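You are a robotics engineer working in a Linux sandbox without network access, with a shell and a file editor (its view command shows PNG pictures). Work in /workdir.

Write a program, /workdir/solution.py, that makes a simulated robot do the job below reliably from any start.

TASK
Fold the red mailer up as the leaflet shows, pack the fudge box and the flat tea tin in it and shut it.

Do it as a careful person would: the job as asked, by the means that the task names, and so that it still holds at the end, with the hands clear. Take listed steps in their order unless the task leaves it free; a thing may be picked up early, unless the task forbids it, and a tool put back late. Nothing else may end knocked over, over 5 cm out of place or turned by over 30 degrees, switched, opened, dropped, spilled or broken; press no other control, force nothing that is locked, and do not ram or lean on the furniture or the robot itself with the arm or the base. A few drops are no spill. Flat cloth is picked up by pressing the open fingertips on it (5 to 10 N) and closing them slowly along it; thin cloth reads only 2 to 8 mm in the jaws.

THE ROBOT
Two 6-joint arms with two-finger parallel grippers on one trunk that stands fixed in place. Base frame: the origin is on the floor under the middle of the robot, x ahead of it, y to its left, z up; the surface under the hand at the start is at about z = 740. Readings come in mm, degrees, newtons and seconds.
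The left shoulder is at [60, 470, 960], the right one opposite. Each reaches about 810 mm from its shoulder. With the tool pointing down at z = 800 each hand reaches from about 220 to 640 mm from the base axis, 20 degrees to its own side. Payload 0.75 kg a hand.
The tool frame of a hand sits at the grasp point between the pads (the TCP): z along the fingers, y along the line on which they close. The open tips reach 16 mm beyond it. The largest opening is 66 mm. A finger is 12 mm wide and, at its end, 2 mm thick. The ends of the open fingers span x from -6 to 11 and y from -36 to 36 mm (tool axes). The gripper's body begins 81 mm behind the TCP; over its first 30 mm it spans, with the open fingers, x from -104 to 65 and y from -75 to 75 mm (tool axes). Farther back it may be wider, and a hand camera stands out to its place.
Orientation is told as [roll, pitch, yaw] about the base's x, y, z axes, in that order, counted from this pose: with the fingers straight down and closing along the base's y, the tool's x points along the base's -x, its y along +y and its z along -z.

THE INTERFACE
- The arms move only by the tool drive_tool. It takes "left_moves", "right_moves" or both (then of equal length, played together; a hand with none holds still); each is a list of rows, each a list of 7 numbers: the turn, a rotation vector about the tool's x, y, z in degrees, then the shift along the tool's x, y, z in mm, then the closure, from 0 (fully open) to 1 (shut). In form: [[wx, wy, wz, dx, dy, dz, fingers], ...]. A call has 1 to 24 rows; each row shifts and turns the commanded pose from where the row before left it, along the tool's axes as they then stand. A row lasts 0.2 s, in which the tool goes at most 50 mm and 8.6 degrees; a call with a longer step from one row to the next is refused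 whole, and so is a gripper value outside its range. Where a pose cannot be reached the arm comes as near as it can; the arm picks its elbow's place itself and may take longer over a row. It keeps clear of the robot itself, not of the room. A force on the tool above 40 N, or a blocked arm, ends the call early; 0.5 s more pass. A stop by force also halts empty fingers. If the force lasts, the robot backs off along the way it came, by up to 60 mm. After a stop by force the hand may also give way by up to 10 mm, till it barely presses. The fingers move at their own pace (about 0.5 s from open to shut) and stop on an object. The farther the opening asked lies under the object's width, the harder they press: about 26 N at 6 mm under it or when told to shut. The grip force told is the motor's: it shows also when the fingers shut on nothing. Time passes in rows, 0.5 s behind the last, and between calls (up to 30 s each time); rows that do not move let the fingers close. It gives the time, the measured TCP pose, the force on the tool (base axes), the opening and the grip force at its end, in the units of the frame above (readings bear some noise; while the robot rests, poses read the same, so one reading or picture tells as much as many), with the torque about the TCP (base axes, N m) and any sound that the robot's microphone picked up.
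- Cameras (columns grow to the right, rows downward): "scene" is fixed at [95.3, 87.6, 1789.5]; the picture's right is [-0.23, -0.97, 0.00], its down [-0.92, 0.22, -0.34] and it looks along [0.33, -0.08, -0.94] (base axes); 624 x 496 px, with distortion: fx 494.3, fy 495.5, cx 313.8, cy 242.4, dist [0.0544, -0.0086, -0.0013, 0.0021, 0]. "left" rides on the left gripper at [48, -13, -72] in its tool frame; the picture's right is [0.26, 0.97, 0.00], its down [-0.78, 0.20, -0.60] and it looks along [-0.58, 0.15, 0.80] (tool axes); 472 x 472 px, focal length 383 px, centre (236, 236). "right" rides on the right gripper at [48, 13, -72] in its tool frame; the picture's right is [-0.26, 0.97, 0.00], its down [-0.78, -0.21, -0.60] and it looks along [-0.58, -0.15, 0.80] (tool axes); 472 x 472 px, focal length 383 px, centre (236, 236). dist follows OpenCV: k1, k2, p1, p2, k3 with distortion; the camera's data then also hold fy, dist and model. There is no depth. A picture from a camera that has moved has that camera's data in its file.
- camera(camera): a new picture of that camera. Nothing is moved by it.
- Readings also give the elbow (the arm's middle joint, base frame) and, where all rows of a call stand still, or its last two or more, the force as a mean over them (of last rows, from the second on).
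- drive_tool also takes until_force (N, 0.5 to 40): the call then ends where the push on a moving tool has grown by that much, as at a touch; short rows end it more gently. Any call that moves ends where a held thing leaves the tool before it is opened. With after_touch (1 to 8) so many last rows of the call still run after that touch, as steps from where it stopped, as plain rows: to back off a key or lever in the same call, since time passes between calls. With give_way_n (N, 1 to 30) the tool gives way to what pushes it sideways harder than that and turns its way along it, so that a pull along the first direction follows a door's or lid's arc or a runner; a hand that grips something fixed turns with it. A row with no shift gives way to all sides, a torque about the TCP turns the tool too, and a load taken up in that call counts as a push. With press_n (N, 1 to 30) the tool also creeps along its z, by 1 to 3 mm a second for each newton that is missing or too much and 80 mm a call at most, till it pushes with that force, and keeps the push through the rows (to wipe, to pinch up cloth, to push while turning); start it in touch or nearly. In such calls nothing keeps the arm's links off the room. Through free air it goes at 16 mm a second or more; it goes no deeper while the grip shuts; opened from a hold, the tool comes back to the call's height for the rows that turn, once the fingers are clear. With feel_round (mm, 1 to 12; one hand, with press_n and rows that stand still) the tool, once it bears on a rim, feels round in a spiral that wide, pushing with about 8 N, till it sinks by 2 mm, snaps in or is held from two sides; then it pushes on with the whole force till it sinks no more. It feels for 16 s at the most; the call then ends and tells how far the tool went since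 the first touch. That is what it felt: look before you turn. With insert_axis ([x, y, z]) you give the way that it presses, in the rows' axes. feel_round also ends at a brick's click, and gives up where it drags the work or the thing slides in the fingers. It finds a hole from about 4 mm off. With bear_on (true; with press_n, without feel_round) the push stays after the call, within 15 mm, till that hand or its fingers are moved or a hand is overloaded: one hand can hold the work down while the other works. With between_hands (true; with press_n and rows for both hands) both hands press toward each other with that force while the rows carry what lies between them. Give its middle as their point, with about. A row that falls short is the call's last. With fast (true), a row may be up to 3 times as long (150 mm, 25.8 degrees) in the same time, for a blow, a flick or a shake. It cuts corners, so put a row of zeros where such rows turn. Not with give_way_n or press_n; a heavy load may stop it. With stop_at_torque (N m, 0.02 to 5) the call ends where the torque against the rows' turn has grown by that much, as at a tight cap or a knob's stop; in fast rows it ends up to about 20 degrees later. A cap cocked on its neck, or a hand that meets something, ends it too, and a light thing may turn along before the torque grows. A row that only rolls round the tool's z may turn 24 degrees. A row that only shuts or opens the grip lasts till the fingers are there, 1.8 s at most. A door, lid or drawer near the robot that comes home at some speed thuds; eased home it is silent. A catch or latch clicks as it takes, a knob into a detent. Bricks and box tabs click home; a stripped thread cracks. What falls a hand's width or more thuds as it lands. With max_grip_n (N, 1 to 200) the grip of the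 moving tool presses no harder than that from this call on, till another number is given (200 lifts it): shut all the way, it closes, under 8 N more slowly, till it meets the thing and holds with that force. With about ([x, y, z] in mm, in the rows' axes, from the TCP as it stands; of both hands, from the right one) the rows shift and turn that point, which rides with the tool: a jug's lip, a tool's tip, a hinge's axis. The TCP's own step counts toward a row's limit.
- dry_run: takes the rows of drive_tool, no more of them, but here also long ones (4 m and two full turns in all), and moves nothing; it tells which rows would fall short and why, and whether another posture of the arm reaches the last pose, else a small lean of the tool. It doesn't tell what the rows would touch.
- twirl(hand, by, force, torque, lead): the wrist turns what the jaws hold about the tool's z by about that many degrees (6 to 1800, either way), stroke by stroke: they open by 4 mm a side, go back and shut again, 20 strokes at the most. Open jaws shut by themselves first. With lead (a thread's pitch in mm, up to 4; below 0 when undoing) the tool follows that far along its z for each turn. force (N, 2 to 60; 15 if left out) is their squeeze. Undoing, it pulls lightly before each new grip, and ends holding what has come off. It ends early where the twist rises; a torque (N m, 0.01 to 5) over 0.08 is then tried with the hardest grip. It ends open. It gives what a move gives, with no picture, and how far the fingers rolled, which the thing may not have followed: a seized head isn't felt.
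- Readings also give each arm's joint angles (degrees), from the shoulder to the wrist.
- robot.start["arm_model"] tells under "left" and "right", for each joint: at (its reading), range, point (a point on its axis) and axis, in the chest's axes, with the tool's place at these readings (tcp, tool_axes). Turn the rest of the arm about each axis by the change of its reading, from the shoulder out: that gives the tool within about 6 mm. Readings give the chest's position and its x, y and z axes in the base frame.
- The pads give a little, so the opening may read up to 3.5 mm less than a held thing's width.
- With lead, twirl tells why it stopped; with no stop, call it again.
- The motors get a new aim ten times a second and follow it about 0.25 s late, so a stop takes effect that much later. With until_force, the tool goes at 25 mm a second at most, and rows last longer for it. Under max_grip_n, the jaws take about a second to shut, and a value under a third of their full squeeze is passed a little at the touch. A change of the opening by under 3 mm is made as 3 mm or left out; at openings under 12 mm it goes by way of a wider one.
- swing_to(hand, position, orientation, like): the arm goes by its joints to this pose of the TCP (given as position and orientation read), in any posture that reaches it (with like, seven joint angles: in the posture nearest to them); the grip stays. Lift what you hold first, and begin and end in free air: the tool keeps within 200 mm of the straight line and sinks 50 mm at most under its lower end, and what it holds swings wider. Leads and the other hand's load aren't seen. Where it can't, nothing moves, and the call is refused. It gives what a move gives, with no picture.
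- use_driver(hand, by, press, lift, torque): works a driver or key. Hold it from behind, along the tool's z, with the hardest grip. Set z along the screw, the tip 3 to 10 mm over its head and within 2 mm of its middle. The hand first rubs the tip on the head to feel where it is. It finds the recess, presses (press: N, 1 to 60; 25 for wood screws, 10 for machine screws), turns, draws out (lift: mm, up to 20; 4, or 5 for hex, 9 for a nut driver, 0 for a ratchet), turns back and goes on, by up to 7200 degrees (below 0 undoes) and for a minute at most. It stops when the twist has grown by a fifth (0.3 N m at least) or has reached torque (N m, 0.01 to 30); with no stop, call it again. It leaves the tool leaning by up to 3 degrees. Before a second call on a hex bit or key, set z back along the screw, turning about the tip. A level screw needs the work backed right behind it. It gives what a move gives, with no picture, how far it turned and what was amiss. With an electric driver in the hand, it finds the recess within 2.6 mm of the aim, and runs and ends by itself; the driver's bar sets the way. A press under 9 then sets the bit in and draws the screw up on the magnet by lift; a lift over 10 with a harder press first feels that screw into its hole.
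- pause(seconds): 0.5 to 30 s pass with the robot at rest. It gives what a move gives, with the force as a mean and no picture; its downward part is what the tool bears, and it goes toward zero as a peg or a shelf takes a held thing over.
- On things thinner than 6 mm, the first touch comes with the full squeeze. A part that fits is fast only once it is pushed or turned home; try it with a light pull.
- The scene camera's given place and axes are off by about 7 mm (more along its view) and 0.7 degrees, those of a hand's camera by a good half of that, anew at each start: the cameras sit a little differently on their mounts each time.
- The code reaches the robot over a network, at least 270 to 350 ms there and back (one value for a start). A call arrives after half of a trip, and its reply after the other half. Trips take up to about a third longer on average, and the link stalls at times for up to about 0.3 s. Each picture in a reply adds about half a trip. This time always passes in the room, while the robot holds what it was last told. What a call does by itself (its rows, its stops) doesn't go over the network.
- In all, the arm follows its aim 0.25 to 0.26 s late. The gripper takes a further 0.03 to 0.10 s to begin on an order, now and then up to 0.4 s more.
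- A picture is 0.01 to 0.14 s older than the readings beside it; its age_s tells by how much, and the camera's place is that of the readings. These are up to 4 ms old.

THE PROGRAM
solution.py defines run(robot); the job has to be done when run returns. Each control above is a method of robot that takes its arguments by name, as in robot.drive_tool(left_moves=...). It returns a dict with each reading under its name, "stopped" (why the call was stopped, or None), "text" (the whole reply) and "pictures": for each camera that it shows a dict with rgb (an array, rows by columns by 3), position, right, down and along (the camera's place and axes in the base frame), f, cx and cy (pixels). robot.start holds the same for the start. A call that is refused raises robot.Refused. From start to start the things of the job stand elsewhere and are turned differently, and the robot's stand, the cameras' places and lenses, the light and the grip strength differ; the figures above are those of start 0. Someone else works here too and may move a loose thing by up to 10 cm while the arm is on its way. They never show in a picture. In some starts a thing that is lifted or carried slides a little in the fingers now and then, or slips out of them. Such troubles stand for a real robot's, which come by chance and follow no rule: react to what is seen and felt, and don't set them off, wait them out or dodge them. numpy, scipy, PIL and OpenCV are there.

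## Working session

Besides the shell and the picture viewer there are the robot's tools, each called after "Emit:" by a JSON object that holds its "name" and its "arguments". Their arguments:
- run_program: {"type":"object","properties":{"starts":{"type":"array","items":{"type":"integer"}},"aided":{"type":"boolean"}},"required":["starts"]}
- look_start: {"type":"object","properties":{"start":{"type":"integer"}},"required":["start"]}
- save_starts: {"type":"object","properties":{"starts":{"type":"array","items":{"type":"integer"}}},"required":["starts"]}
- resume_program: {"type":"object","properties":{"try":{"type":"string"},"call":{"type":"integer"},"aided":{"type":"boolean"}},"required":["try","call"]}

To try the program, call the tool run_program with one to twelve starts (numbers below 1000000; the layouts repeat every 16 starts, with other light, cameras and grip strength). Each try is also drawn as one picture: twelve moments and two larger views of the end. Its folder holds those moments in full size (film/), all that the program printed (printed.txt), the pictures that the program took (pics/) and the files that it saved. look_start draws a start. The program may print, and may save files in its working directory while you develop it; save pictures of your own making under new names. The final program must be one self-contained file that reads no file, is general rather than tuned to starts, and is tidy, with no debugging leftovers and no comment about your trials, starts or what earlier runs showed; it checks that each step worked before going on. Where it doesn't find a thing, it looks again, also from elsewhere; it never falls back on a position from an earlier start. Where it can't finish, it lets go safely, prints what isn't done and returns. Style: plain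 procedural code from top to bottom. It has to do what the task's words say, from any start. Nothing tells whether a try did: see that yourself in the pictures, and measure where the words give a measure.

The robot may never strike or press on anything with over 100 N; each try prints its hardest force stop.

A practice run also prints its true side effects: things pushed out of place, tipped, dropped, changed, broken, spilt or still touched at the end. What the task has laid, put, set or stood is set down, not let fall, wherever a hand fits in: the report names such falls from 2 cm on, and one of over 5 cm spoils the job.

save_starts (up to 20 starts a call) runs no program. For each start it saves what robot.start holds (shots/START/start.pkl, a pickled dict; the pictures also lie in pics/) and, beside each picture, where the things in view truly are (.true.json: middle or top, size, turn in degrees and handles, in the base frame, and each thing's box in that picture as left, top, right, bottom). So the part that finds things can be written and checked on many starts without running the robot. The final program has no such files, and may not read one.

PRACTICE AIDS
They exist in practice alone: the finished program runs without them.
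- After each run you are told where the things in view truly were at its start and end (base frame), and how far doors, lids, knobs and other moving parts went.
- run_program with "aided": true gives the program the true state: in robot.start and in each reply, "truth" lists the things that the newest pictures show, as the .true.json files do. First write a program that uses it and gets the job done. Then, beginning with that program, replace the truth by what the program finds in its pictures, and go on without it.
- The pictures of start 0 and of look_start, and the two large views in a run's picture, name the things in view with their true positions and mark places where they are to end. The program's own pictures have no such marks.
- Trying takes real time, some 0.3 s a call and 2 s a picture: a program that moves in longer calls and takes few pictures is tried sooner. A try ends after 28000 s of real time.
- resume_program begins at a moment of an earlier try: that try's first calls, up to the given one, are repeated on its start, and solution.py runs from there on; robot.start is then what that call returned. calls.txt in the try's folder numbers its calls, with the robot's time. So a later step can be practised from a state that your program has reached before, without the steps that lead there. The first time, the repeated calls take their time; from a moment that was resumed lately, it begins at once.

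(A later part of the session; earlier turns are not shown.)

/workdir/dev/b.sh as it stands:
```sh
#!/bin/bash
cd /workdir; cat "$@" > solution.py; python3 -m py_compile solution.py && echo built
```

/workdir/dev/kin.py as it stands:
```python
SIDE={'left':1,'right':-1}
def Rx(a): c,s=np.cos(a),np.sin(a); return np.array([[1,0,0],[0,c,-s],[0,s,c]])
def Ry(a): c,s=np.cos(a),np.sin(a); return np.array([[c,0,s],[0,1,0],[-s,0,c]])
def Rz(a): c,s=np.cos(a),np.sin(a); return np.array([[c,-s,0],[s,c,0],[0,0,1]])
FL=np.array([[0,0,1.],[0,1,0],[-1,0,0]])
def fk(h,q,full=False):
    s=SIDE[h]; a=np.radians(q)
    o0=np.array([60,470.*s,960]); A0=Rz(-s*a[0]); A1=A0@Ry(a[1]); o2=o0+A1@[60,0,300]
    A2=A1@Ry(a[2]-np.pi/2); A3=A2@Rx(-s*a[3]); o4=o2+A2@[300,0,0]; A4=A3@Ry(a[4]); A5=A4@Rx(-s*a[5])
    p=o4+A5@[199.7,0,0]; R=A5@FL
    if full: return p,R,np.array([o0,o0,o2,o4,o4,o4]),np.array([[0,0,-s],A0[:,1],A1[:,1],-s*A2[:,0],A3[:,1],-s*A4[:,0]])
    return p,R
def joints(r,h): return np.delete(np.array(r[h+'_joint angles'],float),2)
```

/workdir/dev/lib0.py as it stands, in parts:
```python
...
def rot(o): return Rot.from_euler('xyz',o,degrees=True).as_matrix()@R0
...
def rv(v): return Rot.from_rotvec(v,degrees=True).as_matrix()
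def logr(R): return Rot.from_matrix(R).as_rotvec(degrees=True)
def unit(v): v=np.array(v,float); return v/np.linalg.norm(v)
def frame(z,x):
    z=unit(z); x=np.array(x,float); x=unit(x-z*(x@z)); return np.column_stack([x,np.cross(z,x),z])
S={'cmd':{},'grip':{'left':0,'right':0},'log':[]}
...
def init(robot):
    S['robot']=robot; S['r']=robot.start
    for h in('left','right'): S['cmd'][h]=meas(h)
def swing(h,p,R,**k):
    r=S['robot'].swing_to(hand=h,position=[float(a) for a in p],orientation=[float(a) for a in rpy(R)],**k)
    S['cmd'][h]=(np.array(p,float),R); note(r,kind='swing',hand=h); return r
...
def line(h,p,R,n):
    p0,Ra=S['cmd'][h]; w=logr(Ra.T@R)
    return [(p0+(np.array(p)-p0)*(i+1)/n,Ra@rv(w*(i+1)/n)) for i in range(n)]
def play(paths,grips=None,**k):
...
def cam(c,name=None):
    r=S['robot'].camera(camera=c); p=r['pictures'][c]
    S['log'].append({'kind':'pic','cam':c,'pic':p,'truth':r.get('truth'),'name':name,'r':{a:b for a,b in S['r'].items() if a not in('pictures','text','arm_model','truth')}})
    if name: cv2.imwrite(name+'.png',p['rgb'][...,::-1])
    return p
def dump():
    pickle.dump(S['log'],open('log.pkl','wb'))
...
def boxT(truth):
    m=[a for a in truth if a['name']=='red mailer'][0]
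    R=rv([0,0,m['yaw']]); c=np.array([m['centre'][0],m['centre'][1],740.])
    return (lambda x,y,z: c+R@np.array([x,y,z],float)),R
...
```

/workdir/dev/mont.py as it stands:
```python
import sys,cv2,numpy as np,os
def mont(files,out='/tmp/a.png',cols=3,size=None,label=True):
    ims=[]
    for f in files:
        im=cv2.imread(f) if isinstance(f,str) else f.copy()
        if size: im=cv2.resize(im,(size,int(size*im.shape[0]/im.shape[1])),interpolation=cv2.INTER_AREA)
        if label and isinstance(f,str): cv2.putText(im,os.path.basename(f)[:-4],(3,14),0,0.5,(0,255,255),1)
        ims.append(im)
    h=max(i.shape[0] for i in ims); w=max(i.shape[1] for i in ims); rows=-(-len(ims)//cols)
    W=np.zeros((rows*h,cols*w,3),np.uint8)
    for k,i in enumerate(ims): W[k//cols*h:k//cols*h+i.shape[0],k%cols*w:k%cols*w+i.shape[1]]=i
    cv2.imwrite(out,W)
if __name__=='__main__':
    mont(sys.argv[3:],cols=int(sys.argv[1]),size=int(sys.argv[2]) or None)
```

```bash
cd /workdir; cat >> dev/kin.py <<'E'
LIM=np.array([[-175,175],[-104,70],[2,178],[-175,175],[-105,126],[-175,175.]])
def ik(h,p,R,ref=None):
    s=SIDE[h]; A5=R@FL.T; w=np.array(p,float)-A5[:,0]*199.7-[60,470.*s,960]
    yaw=np.arctan2(w[1],w[0]); r=np.hypot(w[0],w[1]); d=np.hypot(r,w[2]); l1=np.hypot(60,300)
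    if d>l1+300-0.5: return None
    b=np.arccos((l1**2+d*d-300**2)/(2*l1*d)); g=np.arccos((l1**2+300**2-d*d)/(2*l1*300))
    a1=np.arctan2(r,w[2])-b-np.arctan2(60,300); a2=np.pi-g+np.arctan2(60,300)
    M=(Rz(yaw)@Ry(a1+a2-np.pi/2)).T@A5; sols=[]
    for f in (1,-1):
        a4=f*np.arccos(np.clip(M[0,0],-1,1)); a3=np.arctan2(f*M[1,0],-f*M[2,0]); a5=np.arctan2(f*M[0,1],f*M[0,2])
        sols.append(np.degrees([-s*yaw,a1,a2,-s*a3,a4,-s*a5]))
    ref=np.array([40,20,90,0,60,0.]) if ref is None else ref
    return min(sols,key=lambda q:np.abs(q-ref)[3:].sum())
def inlim(q,m=3): return q is not None and np.all(q>LIM[:,0]+m) and np.all(q<LIM[:,1]-m)
E
cat > dev/e4.py <<'E'
def jpath(h,q0,q1):
    n=2
    while True:
        P=[fk(h,q0+(q1-q0)*i/n) for i in range(n+1)]
        if all(np.linalg.norm(a[0]-b[0])<35 and np.linalg.norm(logr(a[1].T@b[1]))<8 for a,b in zip(P,P[1:])): return P[1:]
        n+=1
def lowest(p,R):
    pts=np.array([[0,36,16],[0,-36,16],[0,75,-81],[0,-75,-81],[-104,25,-85],[-104,-25,-85],[65,0,-85]])
    X=p+pts@R.T
    return X[:,2].min(),X[:,0].min(),X[:,0].max()
def run(robot):
    init(robot); rng=np.random.default_rng(5)
    B,RB=boxT(robot.start['truth'])
    park={h:np.array([-10,-10,80,0,100,0.]) for h in SIDE}
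    for h in SIDE: swing(h,*fk(h,park[h]))
    cam('scene','s')
    for h in SIDE:
        q=park[h]; k=0
        while k<30:
            X=B(rng.uniform(-120,120),rng.uniform(-70,150),0)
            out=unit((X-[60,470*SIDE[h],0])*[1,1,0]); tl=np.radians(rng.uniform(0,55))
            z=rv([0,0,rng.uniform(-70,70)])@out*np.sin(tl)+np.array([0,0,-np.cos(tl)])
            R=frame(z,rv([0,0,rng.uniform(-150,150)])@-out)
            d=R@unit([-0.58,0.15*SIDE[h],0.8]); d2=unit(d+R[:,0]*0.3)
            if d2[2]>-0.65: continue
            p=X-d2*rng.uniform(170,360)-R@[48,-13*SIDE[h],-72]
            q1=ik(h,p,R,np.array([40,20,90,0,60,q[5]]))
            if not inlim(q1,8) or q1[4]<15 or abs(q1[3])>100 or q1[2]<35: continue
            P=jpath(h,q,q1); lo=np.array([lowest(*a) for a in P])
            if lo[:,0].min()<785 or np.any((lo[:,1]<200)&(lo[:,0]<880)) or lo[:,2].max()>560: continue
            play({h:P+[P[-1]]*2}); S['log'][-1]['qc']=q1; S['log'][-1]['qprev']=q
            cam(h); q=q1; k+=1
        P=jpath(h,q,np.array([q[0],0,70,0,90,q[5]]));play({h:P})
        swing(h,*fk(h,park[h]))
    dump()
E
dev/b.sh dev/lib0.py dev/kin.py dev/e4.py
```

```text
built
```

Emit:
{"name": "run_program", "arguments": {"starts": [13,4], "aided": true}}

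```text
start 13: the program ran to its end; ended at 299 s after 137 calls; force stops 0; side effects: none; picture: runs/008_start13/film.png
truly, at the start (base frame, mm): red mailer middle [330.0, -1.0, 741.0], turned -79.0 degrees; fudge box middle [269.0, 352.0, 748.0], turned 148.0 degrees; red mailer inside top [334.0, 0.0, 743.0], turned -79.0 degrees; flat tea tin middle [351.0, -321.0, 748.0], turned 112.0 degrees; red mailer left back ear middle [387.0, 120.0, 741.0], turned to 0.0 degrees (shut 90.0, open 0.0); red mailer left lid wing middle [468.0, 126.0, 741.0], turned to 0.0 degrees (shut 90.0, open 0.0); red mailer left inner wall middle [295.0, 177.0, 741.0], turned to -0.0 degrees (shut 90.0, open 0.0); red mailer right outer wall middle [353.0, -116.0, 741.0], turned to -0.0 degrees (shut 90.0, open 0.0); red mailer left wall top middle [301.0, 146.0, 741.0], turned to -0.0 degrees (shut 90.0, open 0.0); red mailer right wall top middle [360.0, -148.0, 741.0], turned to -0.0 degrees (shut 90.0, open 0.0); red mailer right front ear middle [274.0, -122.0, 741.0], turned to -0.0 degrees (shut 90.0, open 0.0); red mailer right inner wall middle [366.0, -179.0, 741.0], turned to -0.0 degrees (shut 90.0, open 0.0); red mailer left outer wall middle [308.0, 114.0, 741.0], turned to -0.0 degrees (shut 90.0, open 0.0); red mailer right back ear middle [429.0, -91.0, 741.0], turned to 0.0 degrees (shut 90.0, open 0.0); red mailer front wall middle [252.0, -17.0, 741.0], turned to 0.0 degrees (shut 90.0, open 0.0); red mailer back wall middle [410.0, 15.0, 741.0], turned to -0.0 degrees (shut 90.0, open 0.0)
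truly, at the end (base frame, mm): red mailer middle [330.0, -1.0, 741.0], turned -79.0 degrees; fudge box middle [269.0, 352.0, 748.0], turned 148.0 degrees; red mailer inside top [334.0, 0.0, 743.0], turned -79.0 degrees; flat tea tin middle [351.0, -321.0, 748.0], turned 112.0 degrees; teal shorts middle [352.0, -737.0, 773.0], its own corners (two of the hem, then the upper outer ends) [[411.0, -826.0, 748.0], [431.0, -729.0, 746.0], [401.0, -695.0, 765.0], [384.0, -667.0, 746.0]], the middle of its top edge [401.0, -659.0, 767.0], 18% lying open
truly, parts that move: red mailer left back ear turns from 90 (shut) to 0 (open) degrees: 0 at the start, 0 to 0 on the way, 0 at the end; red mailer left lid wing turns from 90 (shut) to 0 (open) degrees: 0 at the start, 0 to 0 on the way, 0 at the end; red mailer left inner wall turns from 90 (shut) to 0 (open) degrees: -0 at the start, -0 to -0 on the way, -0 at the end; red mailer right outer wall turns from 90 (shut) to 0 (open) degrees: -0 at the start, -0 to -0 on the way, -0 at the end; red mailer left wall top turns from 90 (shut) to 0 (open) degrees: -0 at the start, -0 to -0 on the way, -0 at the end; red mailer right wall top turns from 90 (shut) to 0 (open) degrees: -0 at the start, -0 to -0 on the way, -0 at the end; red mailer right front ear turns from 90 (shut) to 0 (open) degrees: -0 at the start, -0 to -0 on the way, -0 at the end; red mailer right inner wall turns from 90 (shut) to 0 (open) degrees: -0 at the start, -0 to -0 on the way, -0 at the end

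start 4: the program ran to its end; ended at 312 s after 138 calls; force stops 0; side effects: none; picture: runs/008_start4/film.png
truly, at the start (base frame, mm): red mailer middle [342.0, 28.0, 741.0], turned -88.0 degrees; fudge box middle [315.0, 317.0, 748.0], turned 43.0 degrees; red mailer inside top [346.0, 28.0, 743.0], turned -88.0 degrees; flat tea tin middle [387.0, -285.0, 748.0], turned -154.0 degrees; red mailer left wall top middle [337.0, 177.0, 741.0], turned to -0.0 degrees (shut 90.0, open 0.0); red mailer left outer wall middle [338.0, 145.0, 741.0], turned to -0.0 degrees (shut 90.0, open 0.0); red mailer left back ear middle [417.0, 138.0, 741.0], turned to 0.0 degrees (shut 90.0, open 0.0); red mailer left inner wall middle [336.0, 209.0, 741.0], turned to -0.0 degrees (shut 90.0, open 0.0); red mailer left front ear middle [259.0, 132.0, 741.0], turned to -0.0 degrees (shut 90.0, open 0.0); red mailer left lid wing middle [498.0, 131.0, 741.0], turned to 0.0 degrees (shut 90.0, open 0.0); red mailer back wall middle [423.0, 31.0, 741.0], turned to -0.0 degrees (shut 90.0, open 0.0); red mailer right front ear middle [267.0, -82.0, 741.0], turned to -0.0 degrees (shut 90.0, open 0.0); red mailer right outer wall middle [346.0, -90.0, 741.0], turned to -0.0 degrees (shut 90.0, open 0.0); red mailer right wall top middle [347.0, -122.0, 741.0], turned to -0.0 degrees (shut 90.0, open 0.0); red mailer lid middle [501.0, 33.0, 741.0], turned to -0.0 degrees (shut 90.0, open 0.0); red mailer front wall middle [262.0, 25.0, 741.0], turned to 0.0 degrees (shut 90.0, open 0.0)
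truly, at the end (base frame, mm): red mailer middle [342.0, 28.0, 741.0], turned -88.0 degrees; fudge box middle [315.0, 317.0, 748.0], turned 43.0 degrees; red mailer inside top [346.0, 28.0, 743.0], turned -88.0 degrees; flat tea tin middle [387.0, -285.0, 748.0], turned -154.0 degrees
truly, parts that move: red mailer left wall top turns from 90 (shut) to 0 (open) degrees: -0 at the start, -0 to -0 on the way, -0 at the end; red mailer left outer wall turns from 90 (shut) to 0 (open) degrees: -0 at the start, -0 to -0 on the way, -0 at the end; red mailer left back ear turns from 90 (shut) to 0 (open) degrees: 0 at the start, 0 to 0 on the way, 0 at the end; red mailer left inner wall turns from 90 (shut) to 0 (open) degrees: -0 at the start, -0 to -0 on the way, -0 at the end; red mailer left front ear turns from 90 (shut) to 0 (open) degrees: -0 at the start, -0 to -0 on the way, -0 at the end; red mailer left lid wing turns from 90 (shut) to 0 (open) degrees: 0 at the start, 0 to 0 on the way, 0 at the end; red mailer back wall turns from 90 (shut) to 0 (open) degrees: -0 at the start, -0 to -0 on the way, -0 at the end; red mailer right front ear turns from 90 (shut) to 0 (open) degrees: -0 at the start, -0 to -0 on the way, -0 at the end
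```

```bash
cd /workdir; cat > /tmp/t.py <<'E'
import sys; sys.path.insert(0,'/workdir/dev')
exec(open('/workdir/dev/lib0.py').read()); exec(open('/workdir/dev/kin.py').read())
from mont import mont
np.set_printoptions(linewidth=200,suppress=True,precision=2)
for f in ('008_start13','008_start4'):
  L=pickle.load(open(f'runs/{f}/log.pkl','rb'))
  for h in SIDE:
    D=[l for l in L if 'qc' in l and l['hands']==[h]]
    E=np.array([joints(l,h)-l['qc'] for l in D]); sg=np.array([np.sign(l['qc']-l['qprev']) for l in D]);big=np.array([np.abs(l['qc']-l['qprev'])>3 for l in D])
    print(f,h)
    for j in range(6):
        a=E[(sg[:,j]>0)&big[:,j],j];b=E[(sg[:,j]<0)&big[:,j],j]
        print('  j',j,'up %.2f %.2f  down %.2f %.2f'%(a.mean(),a.std(),b.mean(),b.std()))
P=[l for l in L if l['kind']=='pic']
mont([l['pic']['rgb'][...,::-1] for l in P[1:61:4]],cols=5,size=260)
E
python3 /tmp/t.py
```

```text
008_start13 left
  j 0 up -0.08 0.13  down 0.28 0.17
  j 1 up 0.39 0.33  down 2.47 0.34
  j 2 up -0.30 0.26  down 0.65 0.58
  j 3 up -0.34 0.26  down 0.20 0.25
  j 4 up -0.09 0.36  down 0.16 0.33
  j 5 up -0.24 0.24  down 0.34 0.33
008_start13 right
  j 0 up -0.11 0.14  down 0.26 0.13
  j 1 up 0.54 0.28  down 2.43 0.40
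  j 2 up -0.32 0.27  down 0.46 0.41
  j 3 up -0.25 0.22  down 0.13 0.15
  j 4 up -0.09 0.28  down 0.19 0.22
  j 5 up -0.17 0.19  down 0.33 0.15
008_start4 left
  j 0 up -0.27 0.11  down -0.04 0.09
  j 1 up 0.52 0.16  down 2.39 0.31
  j 2 up -0.44 0.20  down 0.45 0.19
  j 3 up -0.23 0.25  down 0.29 0.26
  j 4 up -0.06 0.20  down 0.45 0.16
  j 5 up -0.40 0.32  down 0.06 0.25
008_start4 right
  j 0 up -0.13 0.09  down 0.22 0.07
  j 1 up 0.47 0.14  down 2.47 0.26
  j 2 up -0.20 0.21  down 0.70 0.23
  j 3 up -0.15 0.18  down 0.32 0.17
  j 4 up -0.12 0.19  down 0.19 0.21
  j 5 up -0.23 0.21  down 0.10 0.24
```

View /tmp/a.png

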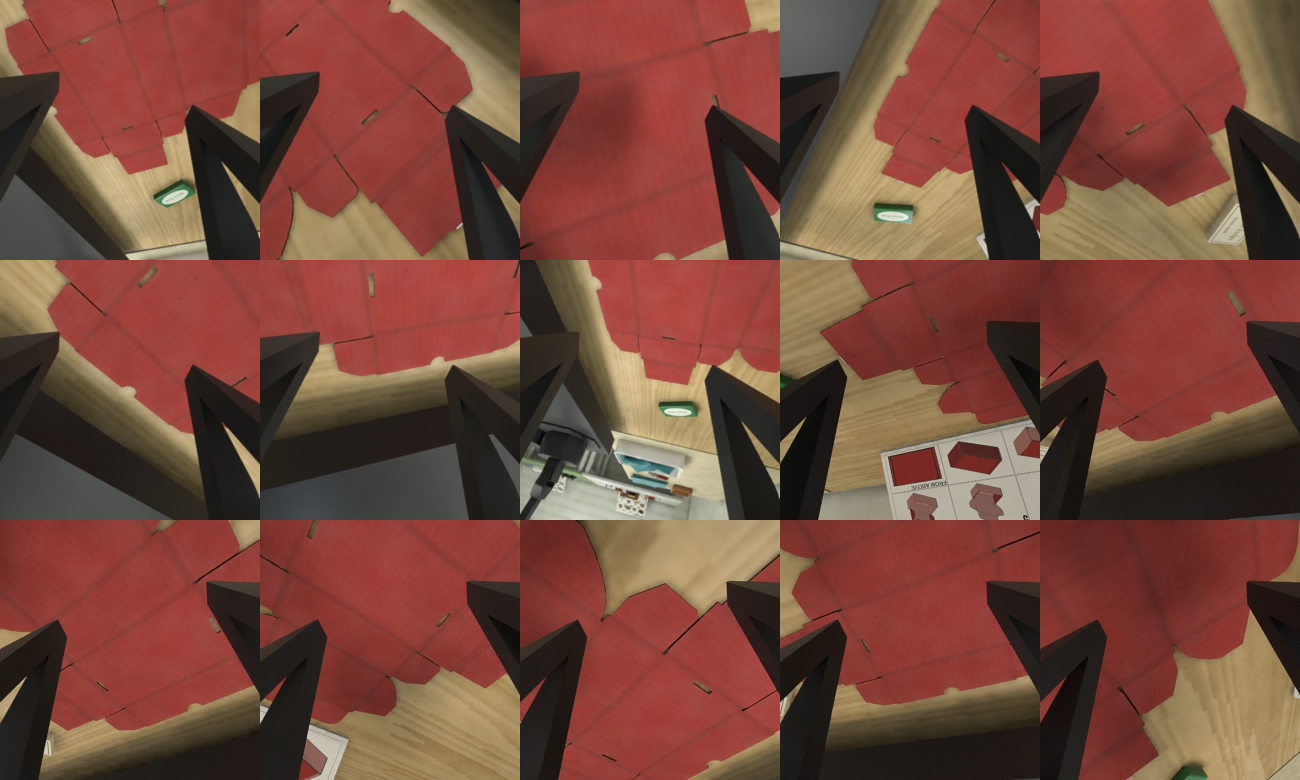

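```bash
cd /workdir; cat > dev/vis0.py <<'E'
def project(c,X):
    d=np.asarray(X,float)-c['position']; z=d@c['along']; x=d@c['right']/z; y=d@c['down']/z
    if 'dist' in c:
        k1,k2,p1,p2,k3=c['dist']; r=x*x+y*y; g=1+r*(k1+r*(k2+r*k3))
        x,y=x*g+2*p1*x*y+p2*(r+2*x*x),y*g+p1*(r+2*y*y)+2*p2*x*y
    return np.stack([c['cx']+c['f']*x,c['cy']+c.get('fy',c['f'])*y],-1)
E
cat > /tmp/t.py <<'E'
import sys; sys.path.insert(0,'/workdir/dev')
for f in('lib0','kin','vis0'): exec(open(f'/workdir/dev/{f}.py').read())
from mont import mont
L=pickle.load(open(f'runs/008_start4/log.pkl','rb'))
P=[l for l in L if l['kind']=='pic']
B,RB=boxT(P[0]['truth'])
s=2.4
u,v=np.meshgrid(np.arange(-230,230,1/s),np.arange(280,-130,-1/s))
X=B(0,0,3)+u[...,None]*RB[:,0]+v[...,None]*RB[:,1]
c=P[0]['pic']; m=project(c,X).astype(np.float32)
im=cv2.remap(c['rgb'][...,::-1].copy(),m[...,0],m[...,1],cv2.INTER_CUBIC)
for a in range(-200,230,50):
    x=int((a+230)*s); cv2.line(im,(x,0),(x,1999),(0,200,0),1); cv2.putText(im,str(a),(x,12),0,.4,(0,0,0))
for a in range(-100,280,50):
    x=int((280-a)*s); cv2.line(im,(0,x),(1999,x),(0,200,0),1); cv2.putText(im,str(a),(0,x),0,.4,(0,0,0))
cv2.imwrite('/tmp/a.png',im)
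E
python3 /tmp/t.py
```

```text
(no output)
```

View /tmp/a.png

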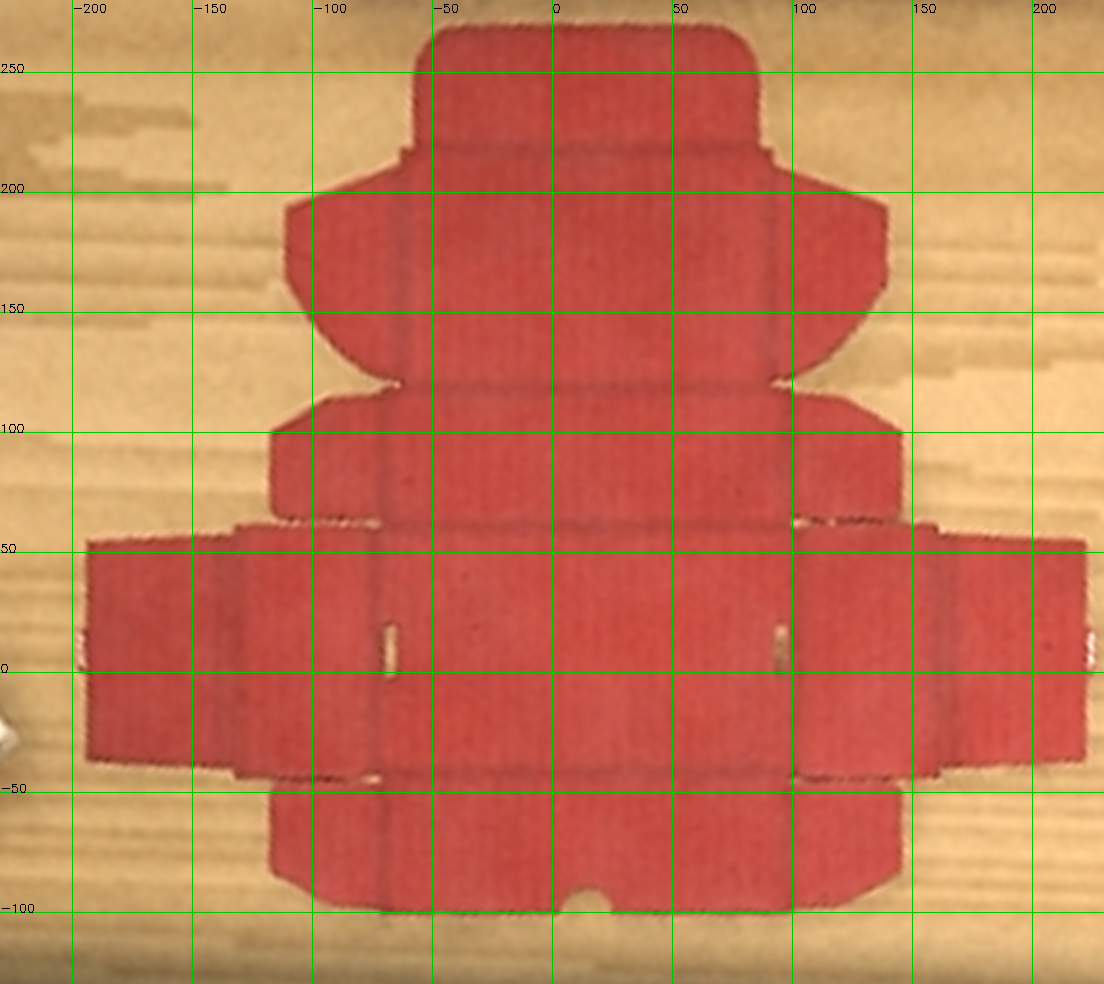

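```bash
cd /workdir; cat >> dev/vis0.py <<'E'
from scipy.optimize import least_squares
from scipy.ndimage import map_coordinates, gaussian_filter
def arcp(c,r,a0,a1,n): a=np.radians(np.linspace(a0,a1,n)); return list(np.c_[c[0]+r*np.cos(a),c[1]+r*np.sin(a)])
HALF=np.array(arcp((0,-109.8),10,90,0,6)+[(85,-109.8),(85,-107.5),(108,-106),(131.5,-92),(131.5,-56),(129,-54),(86,-54),(86,-52),(146.5,-52),(146.5,-48.5),(153,-48.5),(208.5,-45.5),(208.5,45.5),(153,48.5),(146.5,48.5),(146.5,52),(86,52),(86,54),(129,54),(131.5,56),(131.5,92),(108,106),(85,107.5),(85,109.8),(77.3,109.8),(77.3,112),(90,115),(101,122),(113,134),(125.5,153),(125.5,185),(77.3,202),(77.3,209),(72,209)]+arcp((53,242),19,0,90,6)+[(0,261)],float)
def outline(): return np.vstack([HALF,HALF[::-1][1:-1]*[-1,1]])
def make_sdf():
    s=4; im=np.zeros((480*s,560*s),np.uint8); T=lambda P:np.round((np.array(P)+[280,170])*s*16).astype(np.int32)
    cv2.fillPoly(im,[T(outline())],1,shift=4)
    for g in(1,-1): cv2.fillPoly(im,[T([(g*78.7,-11),(g*84,-11),(g*84,11),(g*78.7,11)])],0,shift=4)
    d=(cv2.distanceTransform(1-im,cv2.DIST_L2,0)-cv2.distanceTransform(im,cv2.DIST_L2,0))/s
    return lambda P: map_coordinates(d,[(P[:,1]+170)*s,(P[:,0]+280)*s],order=1,mode='nearest')
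def redness(rgb):
    a=gaussian_filter(rgb.astype(np.float32),(0.7,0.7,0)); return (a[...,0]-a[...,1])/(a.sum(-1)+30),a.sum(-1)/3
def red_edge(rgb,step=3):
    r,v=redness(rgb); m=(r>0.2).astype(np.uint8); m=cv2.morphologyEx(m,cv2.MORPH_OPEN,np.ones((3,3)))
    cs,_=cv2.findContours(m,cv2.RETR_LIST,cv2.CHAIN_APPROX_NONE); cs=[c[:,0] for c in cs if len(c)>25]
    if not cs: return np.zeros((0,2)),np.zeros((0,2))
    P=np.vstack(cs)[::step].astype(float); g=gaussian_filter(m.astype(np.float32),2); gy,gx=np.gradient(g)
    S_=lambda im,P: map_coordinates(im,[P[...,1],P[...,0]],order=1,mode='nearest')
    N=-np.c_[S_(gx,P),S_(gy,P)]; N/=np.linalg.norm(N,axis=1)[:,None]+1e-9
    ok=(P.min(1)>6)&(P[:,0]<m.shape[1]-7)&(P[:,1]<m.shape[0]-7)
    ok&=(S_(v,P+8*N)>0.75*S_(v,P-4*N))&(S_(r,P+8*N)<0.17)
    P,N=P[ok],N[ok]; a=gaussian_filter(rgb[...,0].astype(np.float32)-rgb[...,1],0.7)
    t=np.arange(-3,3.01,.25); pr=S_(a,P[:,None]+t[:,None]*N[:,None]); d=np.maximum(-np.diff(pr,axis=1),0)**2
    return P+N*((d*(t[1:]-.125)).sum(1)/(d.sum(1)+1e-9))[:,None],N
def rays(c,uv):
    if 'dist' in c: xy=cv2.undistortPoints(np.array(uv,float).reshape(-1,1,2),np.array([[c['f'],0,c['cx']],[0,c['fy'],c['cy']],[0,0,1]]),np.array(c['dist']))[:,0]
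    else: xy=(np.array(uv,float)-[c['cx'],c['cy']])/c['f']
    return np.c_[xy,np.ones(len(xy))]
def camR(c):
    U,_,V=np.linalg.svd(np.column_stack([c['right'],c['down'],c['along']])); return U@V
E
cat > dev/cal1.py <<'E'
import sys; sys.path.insert(0,'/workdir/dev')
for f in('lib0','kin','vis0'): exec(open(f'/workdir/dev/{f}.py').read())
from mont import mont
np.set_printoptions(linewidth=200,suppress=True,precision=2)
sdf=make_sdf()
out={}
for f in ('008_start13','008_start4'):
  L=pickle.load(open(f'runs/{f}/log.pkl','rb'))
  P=[l for l in L if l['kind']=='pic']
  B,RB=boxT(P[0]['truth']); O=B(0,0,3)
  for h in SIDE:
    Q=[l for l in P if l['cam']==h]; D=[]
    for l in Q:
        c=l['pic']; uv,N=red_edge(c['rgb']); d=rays(c,uv)
        q=joints(l['r'],h); p,R,o,ax=fk(h,q,True)
        pm,Rm=np.array(l['r'][h+'_position']),rot(l['r'][h+'_orientation'])
        q=ik(h,pm,Rm,q)
        D.append(dict(d=d,q=q,cp=Rm.T@(c['position']-pm),cR=Rm.T@camR(c),l=l,uv=uv))
    def resid(cp,cR,d):
        w=d@cR.T; t=(O[2]-cp[2])/np.minimum(w[:,2],-0.05); X=(cp+t[:,None]*w-O)@RB
        return sdf(X),t,X
    def model(x,e):
        p,R=fk(h,e['q']+x[:6]); return p+R@(e['cp']+x[6:9])+x[12:15],R@rv(x[9:12])@e['cR']
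    x=np.zeros(15)
    for fs in(15,6,2):
        x=least_squares(lambda x:np.concatenate([resid(*model(x,e),e['d'][::3])[0] for e in D]+[x*0.3]),x,loss='cauchy',f_scale=fs,diff_step=None,x_scale=1).x
    r=np.concatenate([resid(*model(x,e),e['d'])[0] for e in D])
    print(f,h,x,'med',np.median(np.abs(r)))
    for e in D:
        cp,cR=model(x,e); y=np.zeros(6)
        for fs in(4,1.5,.5):
            s=least_squares(lambda y:np.r_[resid(cp+y[:3],rv(y[3:])@cR,e['d'])[0],y[:3]*.03,y[3:]*.1],y,loss='cauchy',f_scale=fs); y=s.x
        e['pos'],e['R']=cp+y[:3],rv(y[3:])@cR; e['res'],e['t'],e['X']=resid(e['pos'],e['R'],e['d']); e['H']=s.jac.T@s.jac; e['y']=y
    print('  per-pic med',np.array([np.median(np.abs(e['res'])) if len(e['res']) else 0 for e in D]))
    out[f,h]=(D,O,RB)
pickle.dump(out,open('/tmp/cal1.pkl','wb'))
E
time python3 dev/cal1.py
```

```text
008_start13 left [ 0.47  0.2  -0.18 -1.71  0.88 -0.2   6.1  -0.11 -6.46 -0.13 -0.05  0.58  1.43 -1.14  0.03] med 0.6150375
  per-pic med [0.42 0.39 0.5  0.6  0.3  0.36 0.6  0.37 0.46 0.29 1.01 0.51 0.38 0.77 0.58 0.37 0.6  0.32 0.41 0.19 1.36 0.47 0.45 0.27 0.43 0.32 0.3  0.41 0.4  0.27]
008_start13 right [-1.3  -0.22 -0.04  3.39  0.78  2.75 -6.57  3.82 10.76  0.11 -0.31 -0.04 -0.16 -0.69  0.02] med 0.6435954
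  per-pic med [0.55 0.58 0.28 0.76 0.38 0.55 0.38 0.61 0.36 0.39 0.44 0.9  0.29 0.32 0.39 0.38 0.48 0.56 0.44 0.39 0.47 0.45 0.58 0.73 0.43 0.49 0.58 1.06 0.69 0.39]
008_start4 left [-0.3  -0.14  0.17  1.37 -0.44 -3.32  4.07  2.13 -4.41 -0.21 -0.23  1.52 -0.17  2.84  0.07] med 0.64294934
  per-pic med [ 0.37  0.3   0.56  0.7   0.37  0.34  0.78  0.51  0.2   0.32 48.75  0.45  0.34  0.46  1.06  0.56  0.29  0.7   0.42  0.34  0.34 48.75  0.48  0.62  0.27  0.37  0.32  0.37  0.43  0.41]
008_start4 right [-0.37  0.3  -0.33  0.08  1.18  0.66 -4.56 -0.07  2.75 -0.16  0.11  2.82  0.9   1.07 -0.01] med 0.6253281
  per-pic med [50.78  0.28  1.1   0.33  0.36  0.33  0.3   0.46  0.53  0.26  0.37  0.38  0.4   0.47  0.47  0.21  0.31  0.42  0.33  0.75  0.6   0.67  0.28 22.86 48.75  0.59  0.41  0.19  0.29  0.27]
real	0m23.031s
user	0m38.878s
sys	0m0.535s
```

```bash
cd /workdir; cat > /tmp/t.py <<'E'
import sys; sys.path.insert(0,'/workdir/dev')
for f in('lib0','kin','vis0'): exec(open(f'/workdir/dev/{f}.py').read())
out=pickle.load(open('/tmp/cal1.pkl','rb'))
s=3.4
u,v=np.meshgrid(np.arange(-10,220,1/s),np.arange(270,-120,-1/s))
acc=np.zeros(u.shape+(3,));W=np.zeros(u.shape)+1e-6
pts=[]
for k,(D,O,RB) in out.items():
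    if k[0]!='008_start4': pass
    for e in D:
        if len(e['res'])<60 or np.median(np.abs(e['res']))>0.7: continue
        pts.append(e['X'][np.abs(e['res'])<4][:,:2])
        c=dict(e['l']['pic']); c['position']=e['pos']; c['right'],c['down'],c['along']=e['R'].T
        for g in(1,-1):
            X=O+g*u[...,None]*RB[:,0]+v[...,None]*RB[:,1]; m=project(c,X).astype(np.float32)
            im=cv2.remap(c['rgb'][...,::-1].copy(),m[...,0],m[...,1],cv2.INTER_LINEAR).astype(float)
            w=cv2.erode((cv2.morphologyEx((im[...,2]>70).astype(np.uint8),cv2.MORPH_CLOSE,np.ones((15,15)))),np.ones((9,9)))*(200/np.linalg.norm(X-e['pos'],axis=-1))**6*((X-e['pos'])@c['along']>0)
            acc+=im*w[...,None];W+=w
im=(acc/W[...,None]).astype(np.uint8)
T=lambda P:np.c_[(P[:,0]+10)*s,(270-P[:,1])*s]
cv2.polylines(im,[np.round(T(HALF)*16).astype(np.int32)],False,(255,255,0),1,cv2.LINE_AA,4)
cv2.imwrite('/tmp/a.png',np.rot90(im,-1))
P=np.vstack(pts); P[:,0]=np.abs(P[:,0])
for a,b in zip(HALF,HALF[1:]):
    Ln=np.linalg.norm(b-a)
    if Ln<5: continue
    t=(b-a)/Ln; n=np.array([t[1],-t[0]]); al=(P-a)@t; of=(P-a)@n; ok=(al>1)&(al<Ln-1)&(np.abs(of)<2)
    k=max(1,min(4,int(Ln/6)))
    print(np.round(a,1),np.round(b,1),ok.sum(),[round(float(np.median(of[ok&(al>Ln*i/k)&(al<Ln*(i+1)/k)])),1) for i in range(k)])
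E
python3 /tmp/t.py 2>&1 | grep -v -i warn
```

```text
  return _methods._mean(a, axis=axis, dtype=dtype,
  ret = ret.dtype.type(ret / rcount)
[  10.  -109.8] [  85.  -109.8] 2323 [0.0, 0.1, 0.0, -0.1]
[  85.  -107.5] [ 108. -106.] 542 [0.2, 0.2, 0.2]
[ 108. -106.] [131.5 -92. ] 639 [-0.2, -0.1, 0.0, 0.0]
[131.5 -92. ] [131.5 -56. ] 907 [0.4, 0.4, 0.4, 0.3]
[129. -54.] [ 86. -54.] 59 [0.4, 0.2, nan, -0.6]
[ 86. -52.] [146.5 -52. ] 498 [-0.2, 1.8, 1.2, 1.0]
[146.5 -48.5] [153.  -48.5] 116 [0.2]
[153.  -48.5] [208.5 -45.5] 946 [0.1, 0.2, 0.2, 0.2]
[208.5 -45.5] [208.5  45.5] 1631 [0.1, 0.3, 0.3, 0.1]
[208.5  45.5] [153.   48.5] 1334 [0.0, 0.1, 0.1, -0.0]
[153.   48.5] [146.5  48.5] 180 [-0.1]
[146.5  52. ] [86. 52.] 770 [0.8, 1.0, 1.2, 1.3]
[86. 54.] [129.  54.] 89 [0.5, 0.9, nan, 0.6]
[131.5  56. ] [131.5  92. ] 1325 [0.3, 0.4, 0.5, 0.4]
[131.5  92. ] [108. 106.] 933 [-0.3, -0.4, -0.5, -0.5]
[108. 106.] [ 85.  107.5] 812 [-0.3, -0.3, -0.2]
[ 85.  109.8] [ 77.3 109.8] 51 [0.3]
[ 77.3 112. ] [ 90. 115.] 214 [0.3, -0.1]
[ 90. 115.] [101. 122.] 389 [-0.3, -0.4]
[101. 122.] [113. 134.] 477 [-0.4, -0.5]
[113. 134.] [125.5 153. ] 540 [-0.6, -0.3, -0.5]
[125.5 153. ] [125.5 185. ] 670 [0.1, 0.2, 0.2, 0.1]
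[125.5 185. ] [ 77.3 202. ] 1273 [0.3, 0.4, 0.4, 0.3]
[ 77.3 202. ] [ 77.3 209. ] 106 [0.0]
[ 77.3 209. ] [ 72. 209.] 89 [0.0]
[ 72. 209.] [ 72. 242.] 470 [0.2, 0.2, 0.3, 0.2]
[ 72. 242.] [ 71.1 247.9] 48 [-0.4]
[ 71.1 247.9] [ 68.4 253.2] 56 [-0.9]
[ 68.4 253.2] [ 64.2 257.4] 62 [-1.0]
[ 64.2 257.4] [ 58.9 260.1] 63 [-1.0]
[ 58.9 260.1] [ 53. 261.] 70 [-0.7]
[ 53. 261.] [  0. 261.] 885 [-0.1, 0.1, 0.1, 0.1]
```

View /tmp/a.png

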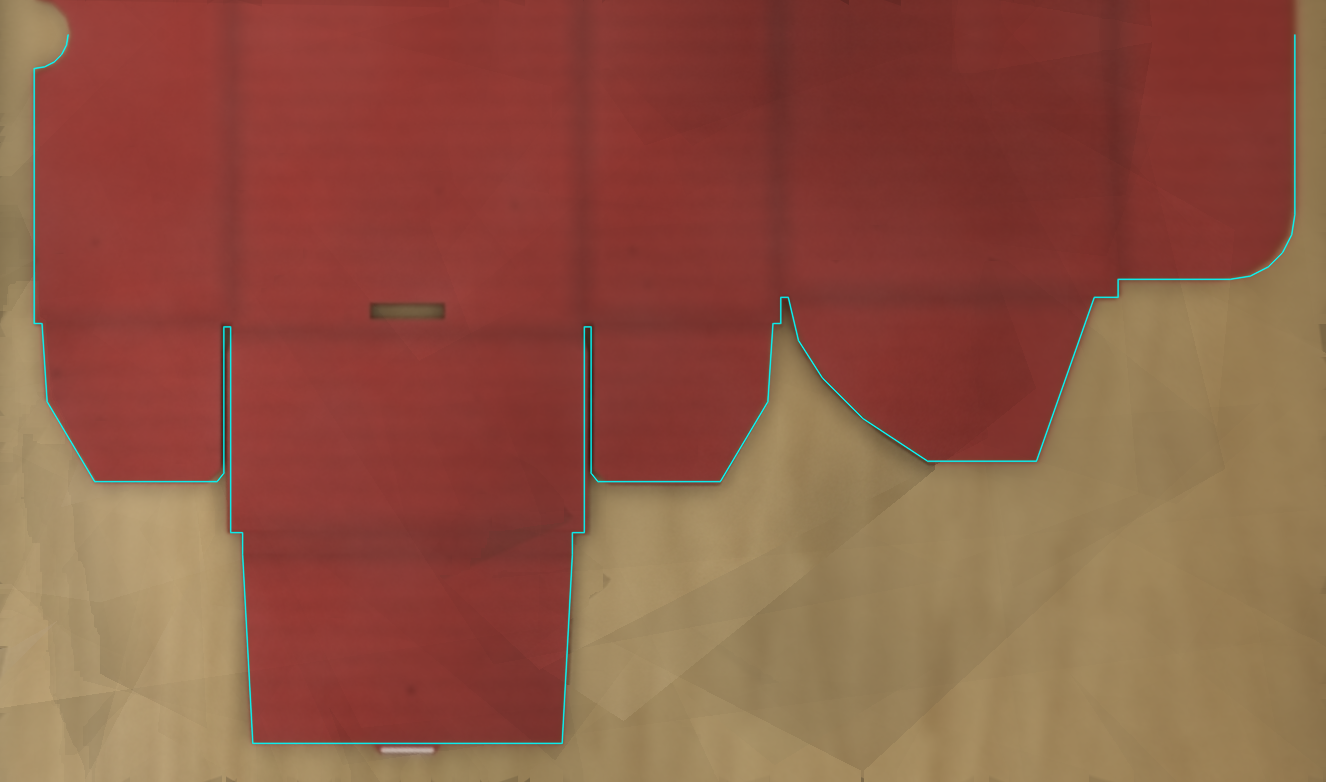

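```bash
cd /workdir; python3 - <<'E'
import re
s=open('dev/vis0.py').read()
a=s.index('HALF=');b=s.index('\n',a)
s=s[:a]+"HALF=np.array(arcp((0,-109.8),10,90,0,6)+[(85,-109.8),(85,-107.5),(108,-105.9),(131.8,-91.8),(131.8,-56),(129,-54.5),(86,-54.5),(86,-53),(146.5,-53),(146.5,-48.5),(153,-48.5),(208.7,-45.6),(208.7,45.6),(153,48.5),(146.5,48.5),(146.5,53),(86,53),(86,54.5),(129,54.5),(131.8,56),(131.8,91.8),(108,105.9),(85,107.5),(85,109.8),(77.3,109.8),(77.3,112),(90,115.3),(100.8,122.3),(112.6,134.4),(125.6,153.8),(125.6,185.3),(77.3,202.3),(77.3,209),(72.2,209)]+arcp((51.2,240),21,0,90,6)+[(0,261)],float)"+s[b:]
open('dev/vis0.py','w').write(s)
E
python3 dev/cal1.py 2>&1 | grep -v per-pic
cat > /tmp/t.py <<'E'
import sys; sys.path.insert(0,'/workdir/dev')
for f in('lib0','kin','vis0'): exec(open(f'/workdir/dev/{f}.py').read())
from mont import mont
out=pickle.load(open('/tmp/cal1.pkl','rb'))
ims=[]
for k,(D,O,RB) in out.items():
    im=np.percentile([e['l']['pic']['rgb'][...,::-1] for e in D],70,axis=0)
    im=(255*(im/255)**.5).astype(np.uint8); cv2.imwrite(f'/tmp/f_{k[0]}_{k[1]}.png',im)
    if k[0]=='008_start13': ims.append(cv2.resize(im[90:400],None,fx=2,fy=2,interpolation=cv2.INTER_CUBIC))
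mont(ims,cols=1)
E
python3 /tmp/t.py
```

```text
008_start13 left [ 0.46  0.14 -0.11 -1.69  0.85 -0.39  5.99 -0.08 -6.53 -0.09 -0.02  0.42  1.63 -1.23  0.02] med 0.53845996
008_start13 right [-1.32 -0.21 -0.05  3.4   0.8   2.75 -6.49  4.13 10.76  0.15 -0.32 -0.03 -0.2  -0.6   0.06] med 0.5312811
008_start4 left [-0.33 -0.15  0.19  1.38 -0.45 -3.82  4.12  2.21 -4.6  -0.13 -0.23  1.08 -0.27  2.5   0.14] med 0.4995097
008_start4 right [-0.35  0.31 -0.31  0.08  1.18  2.79 -4.17 -1.35  2.28 -0.12  0.14  0.74  1.34  1.22  0.01] med 0.52385867
```

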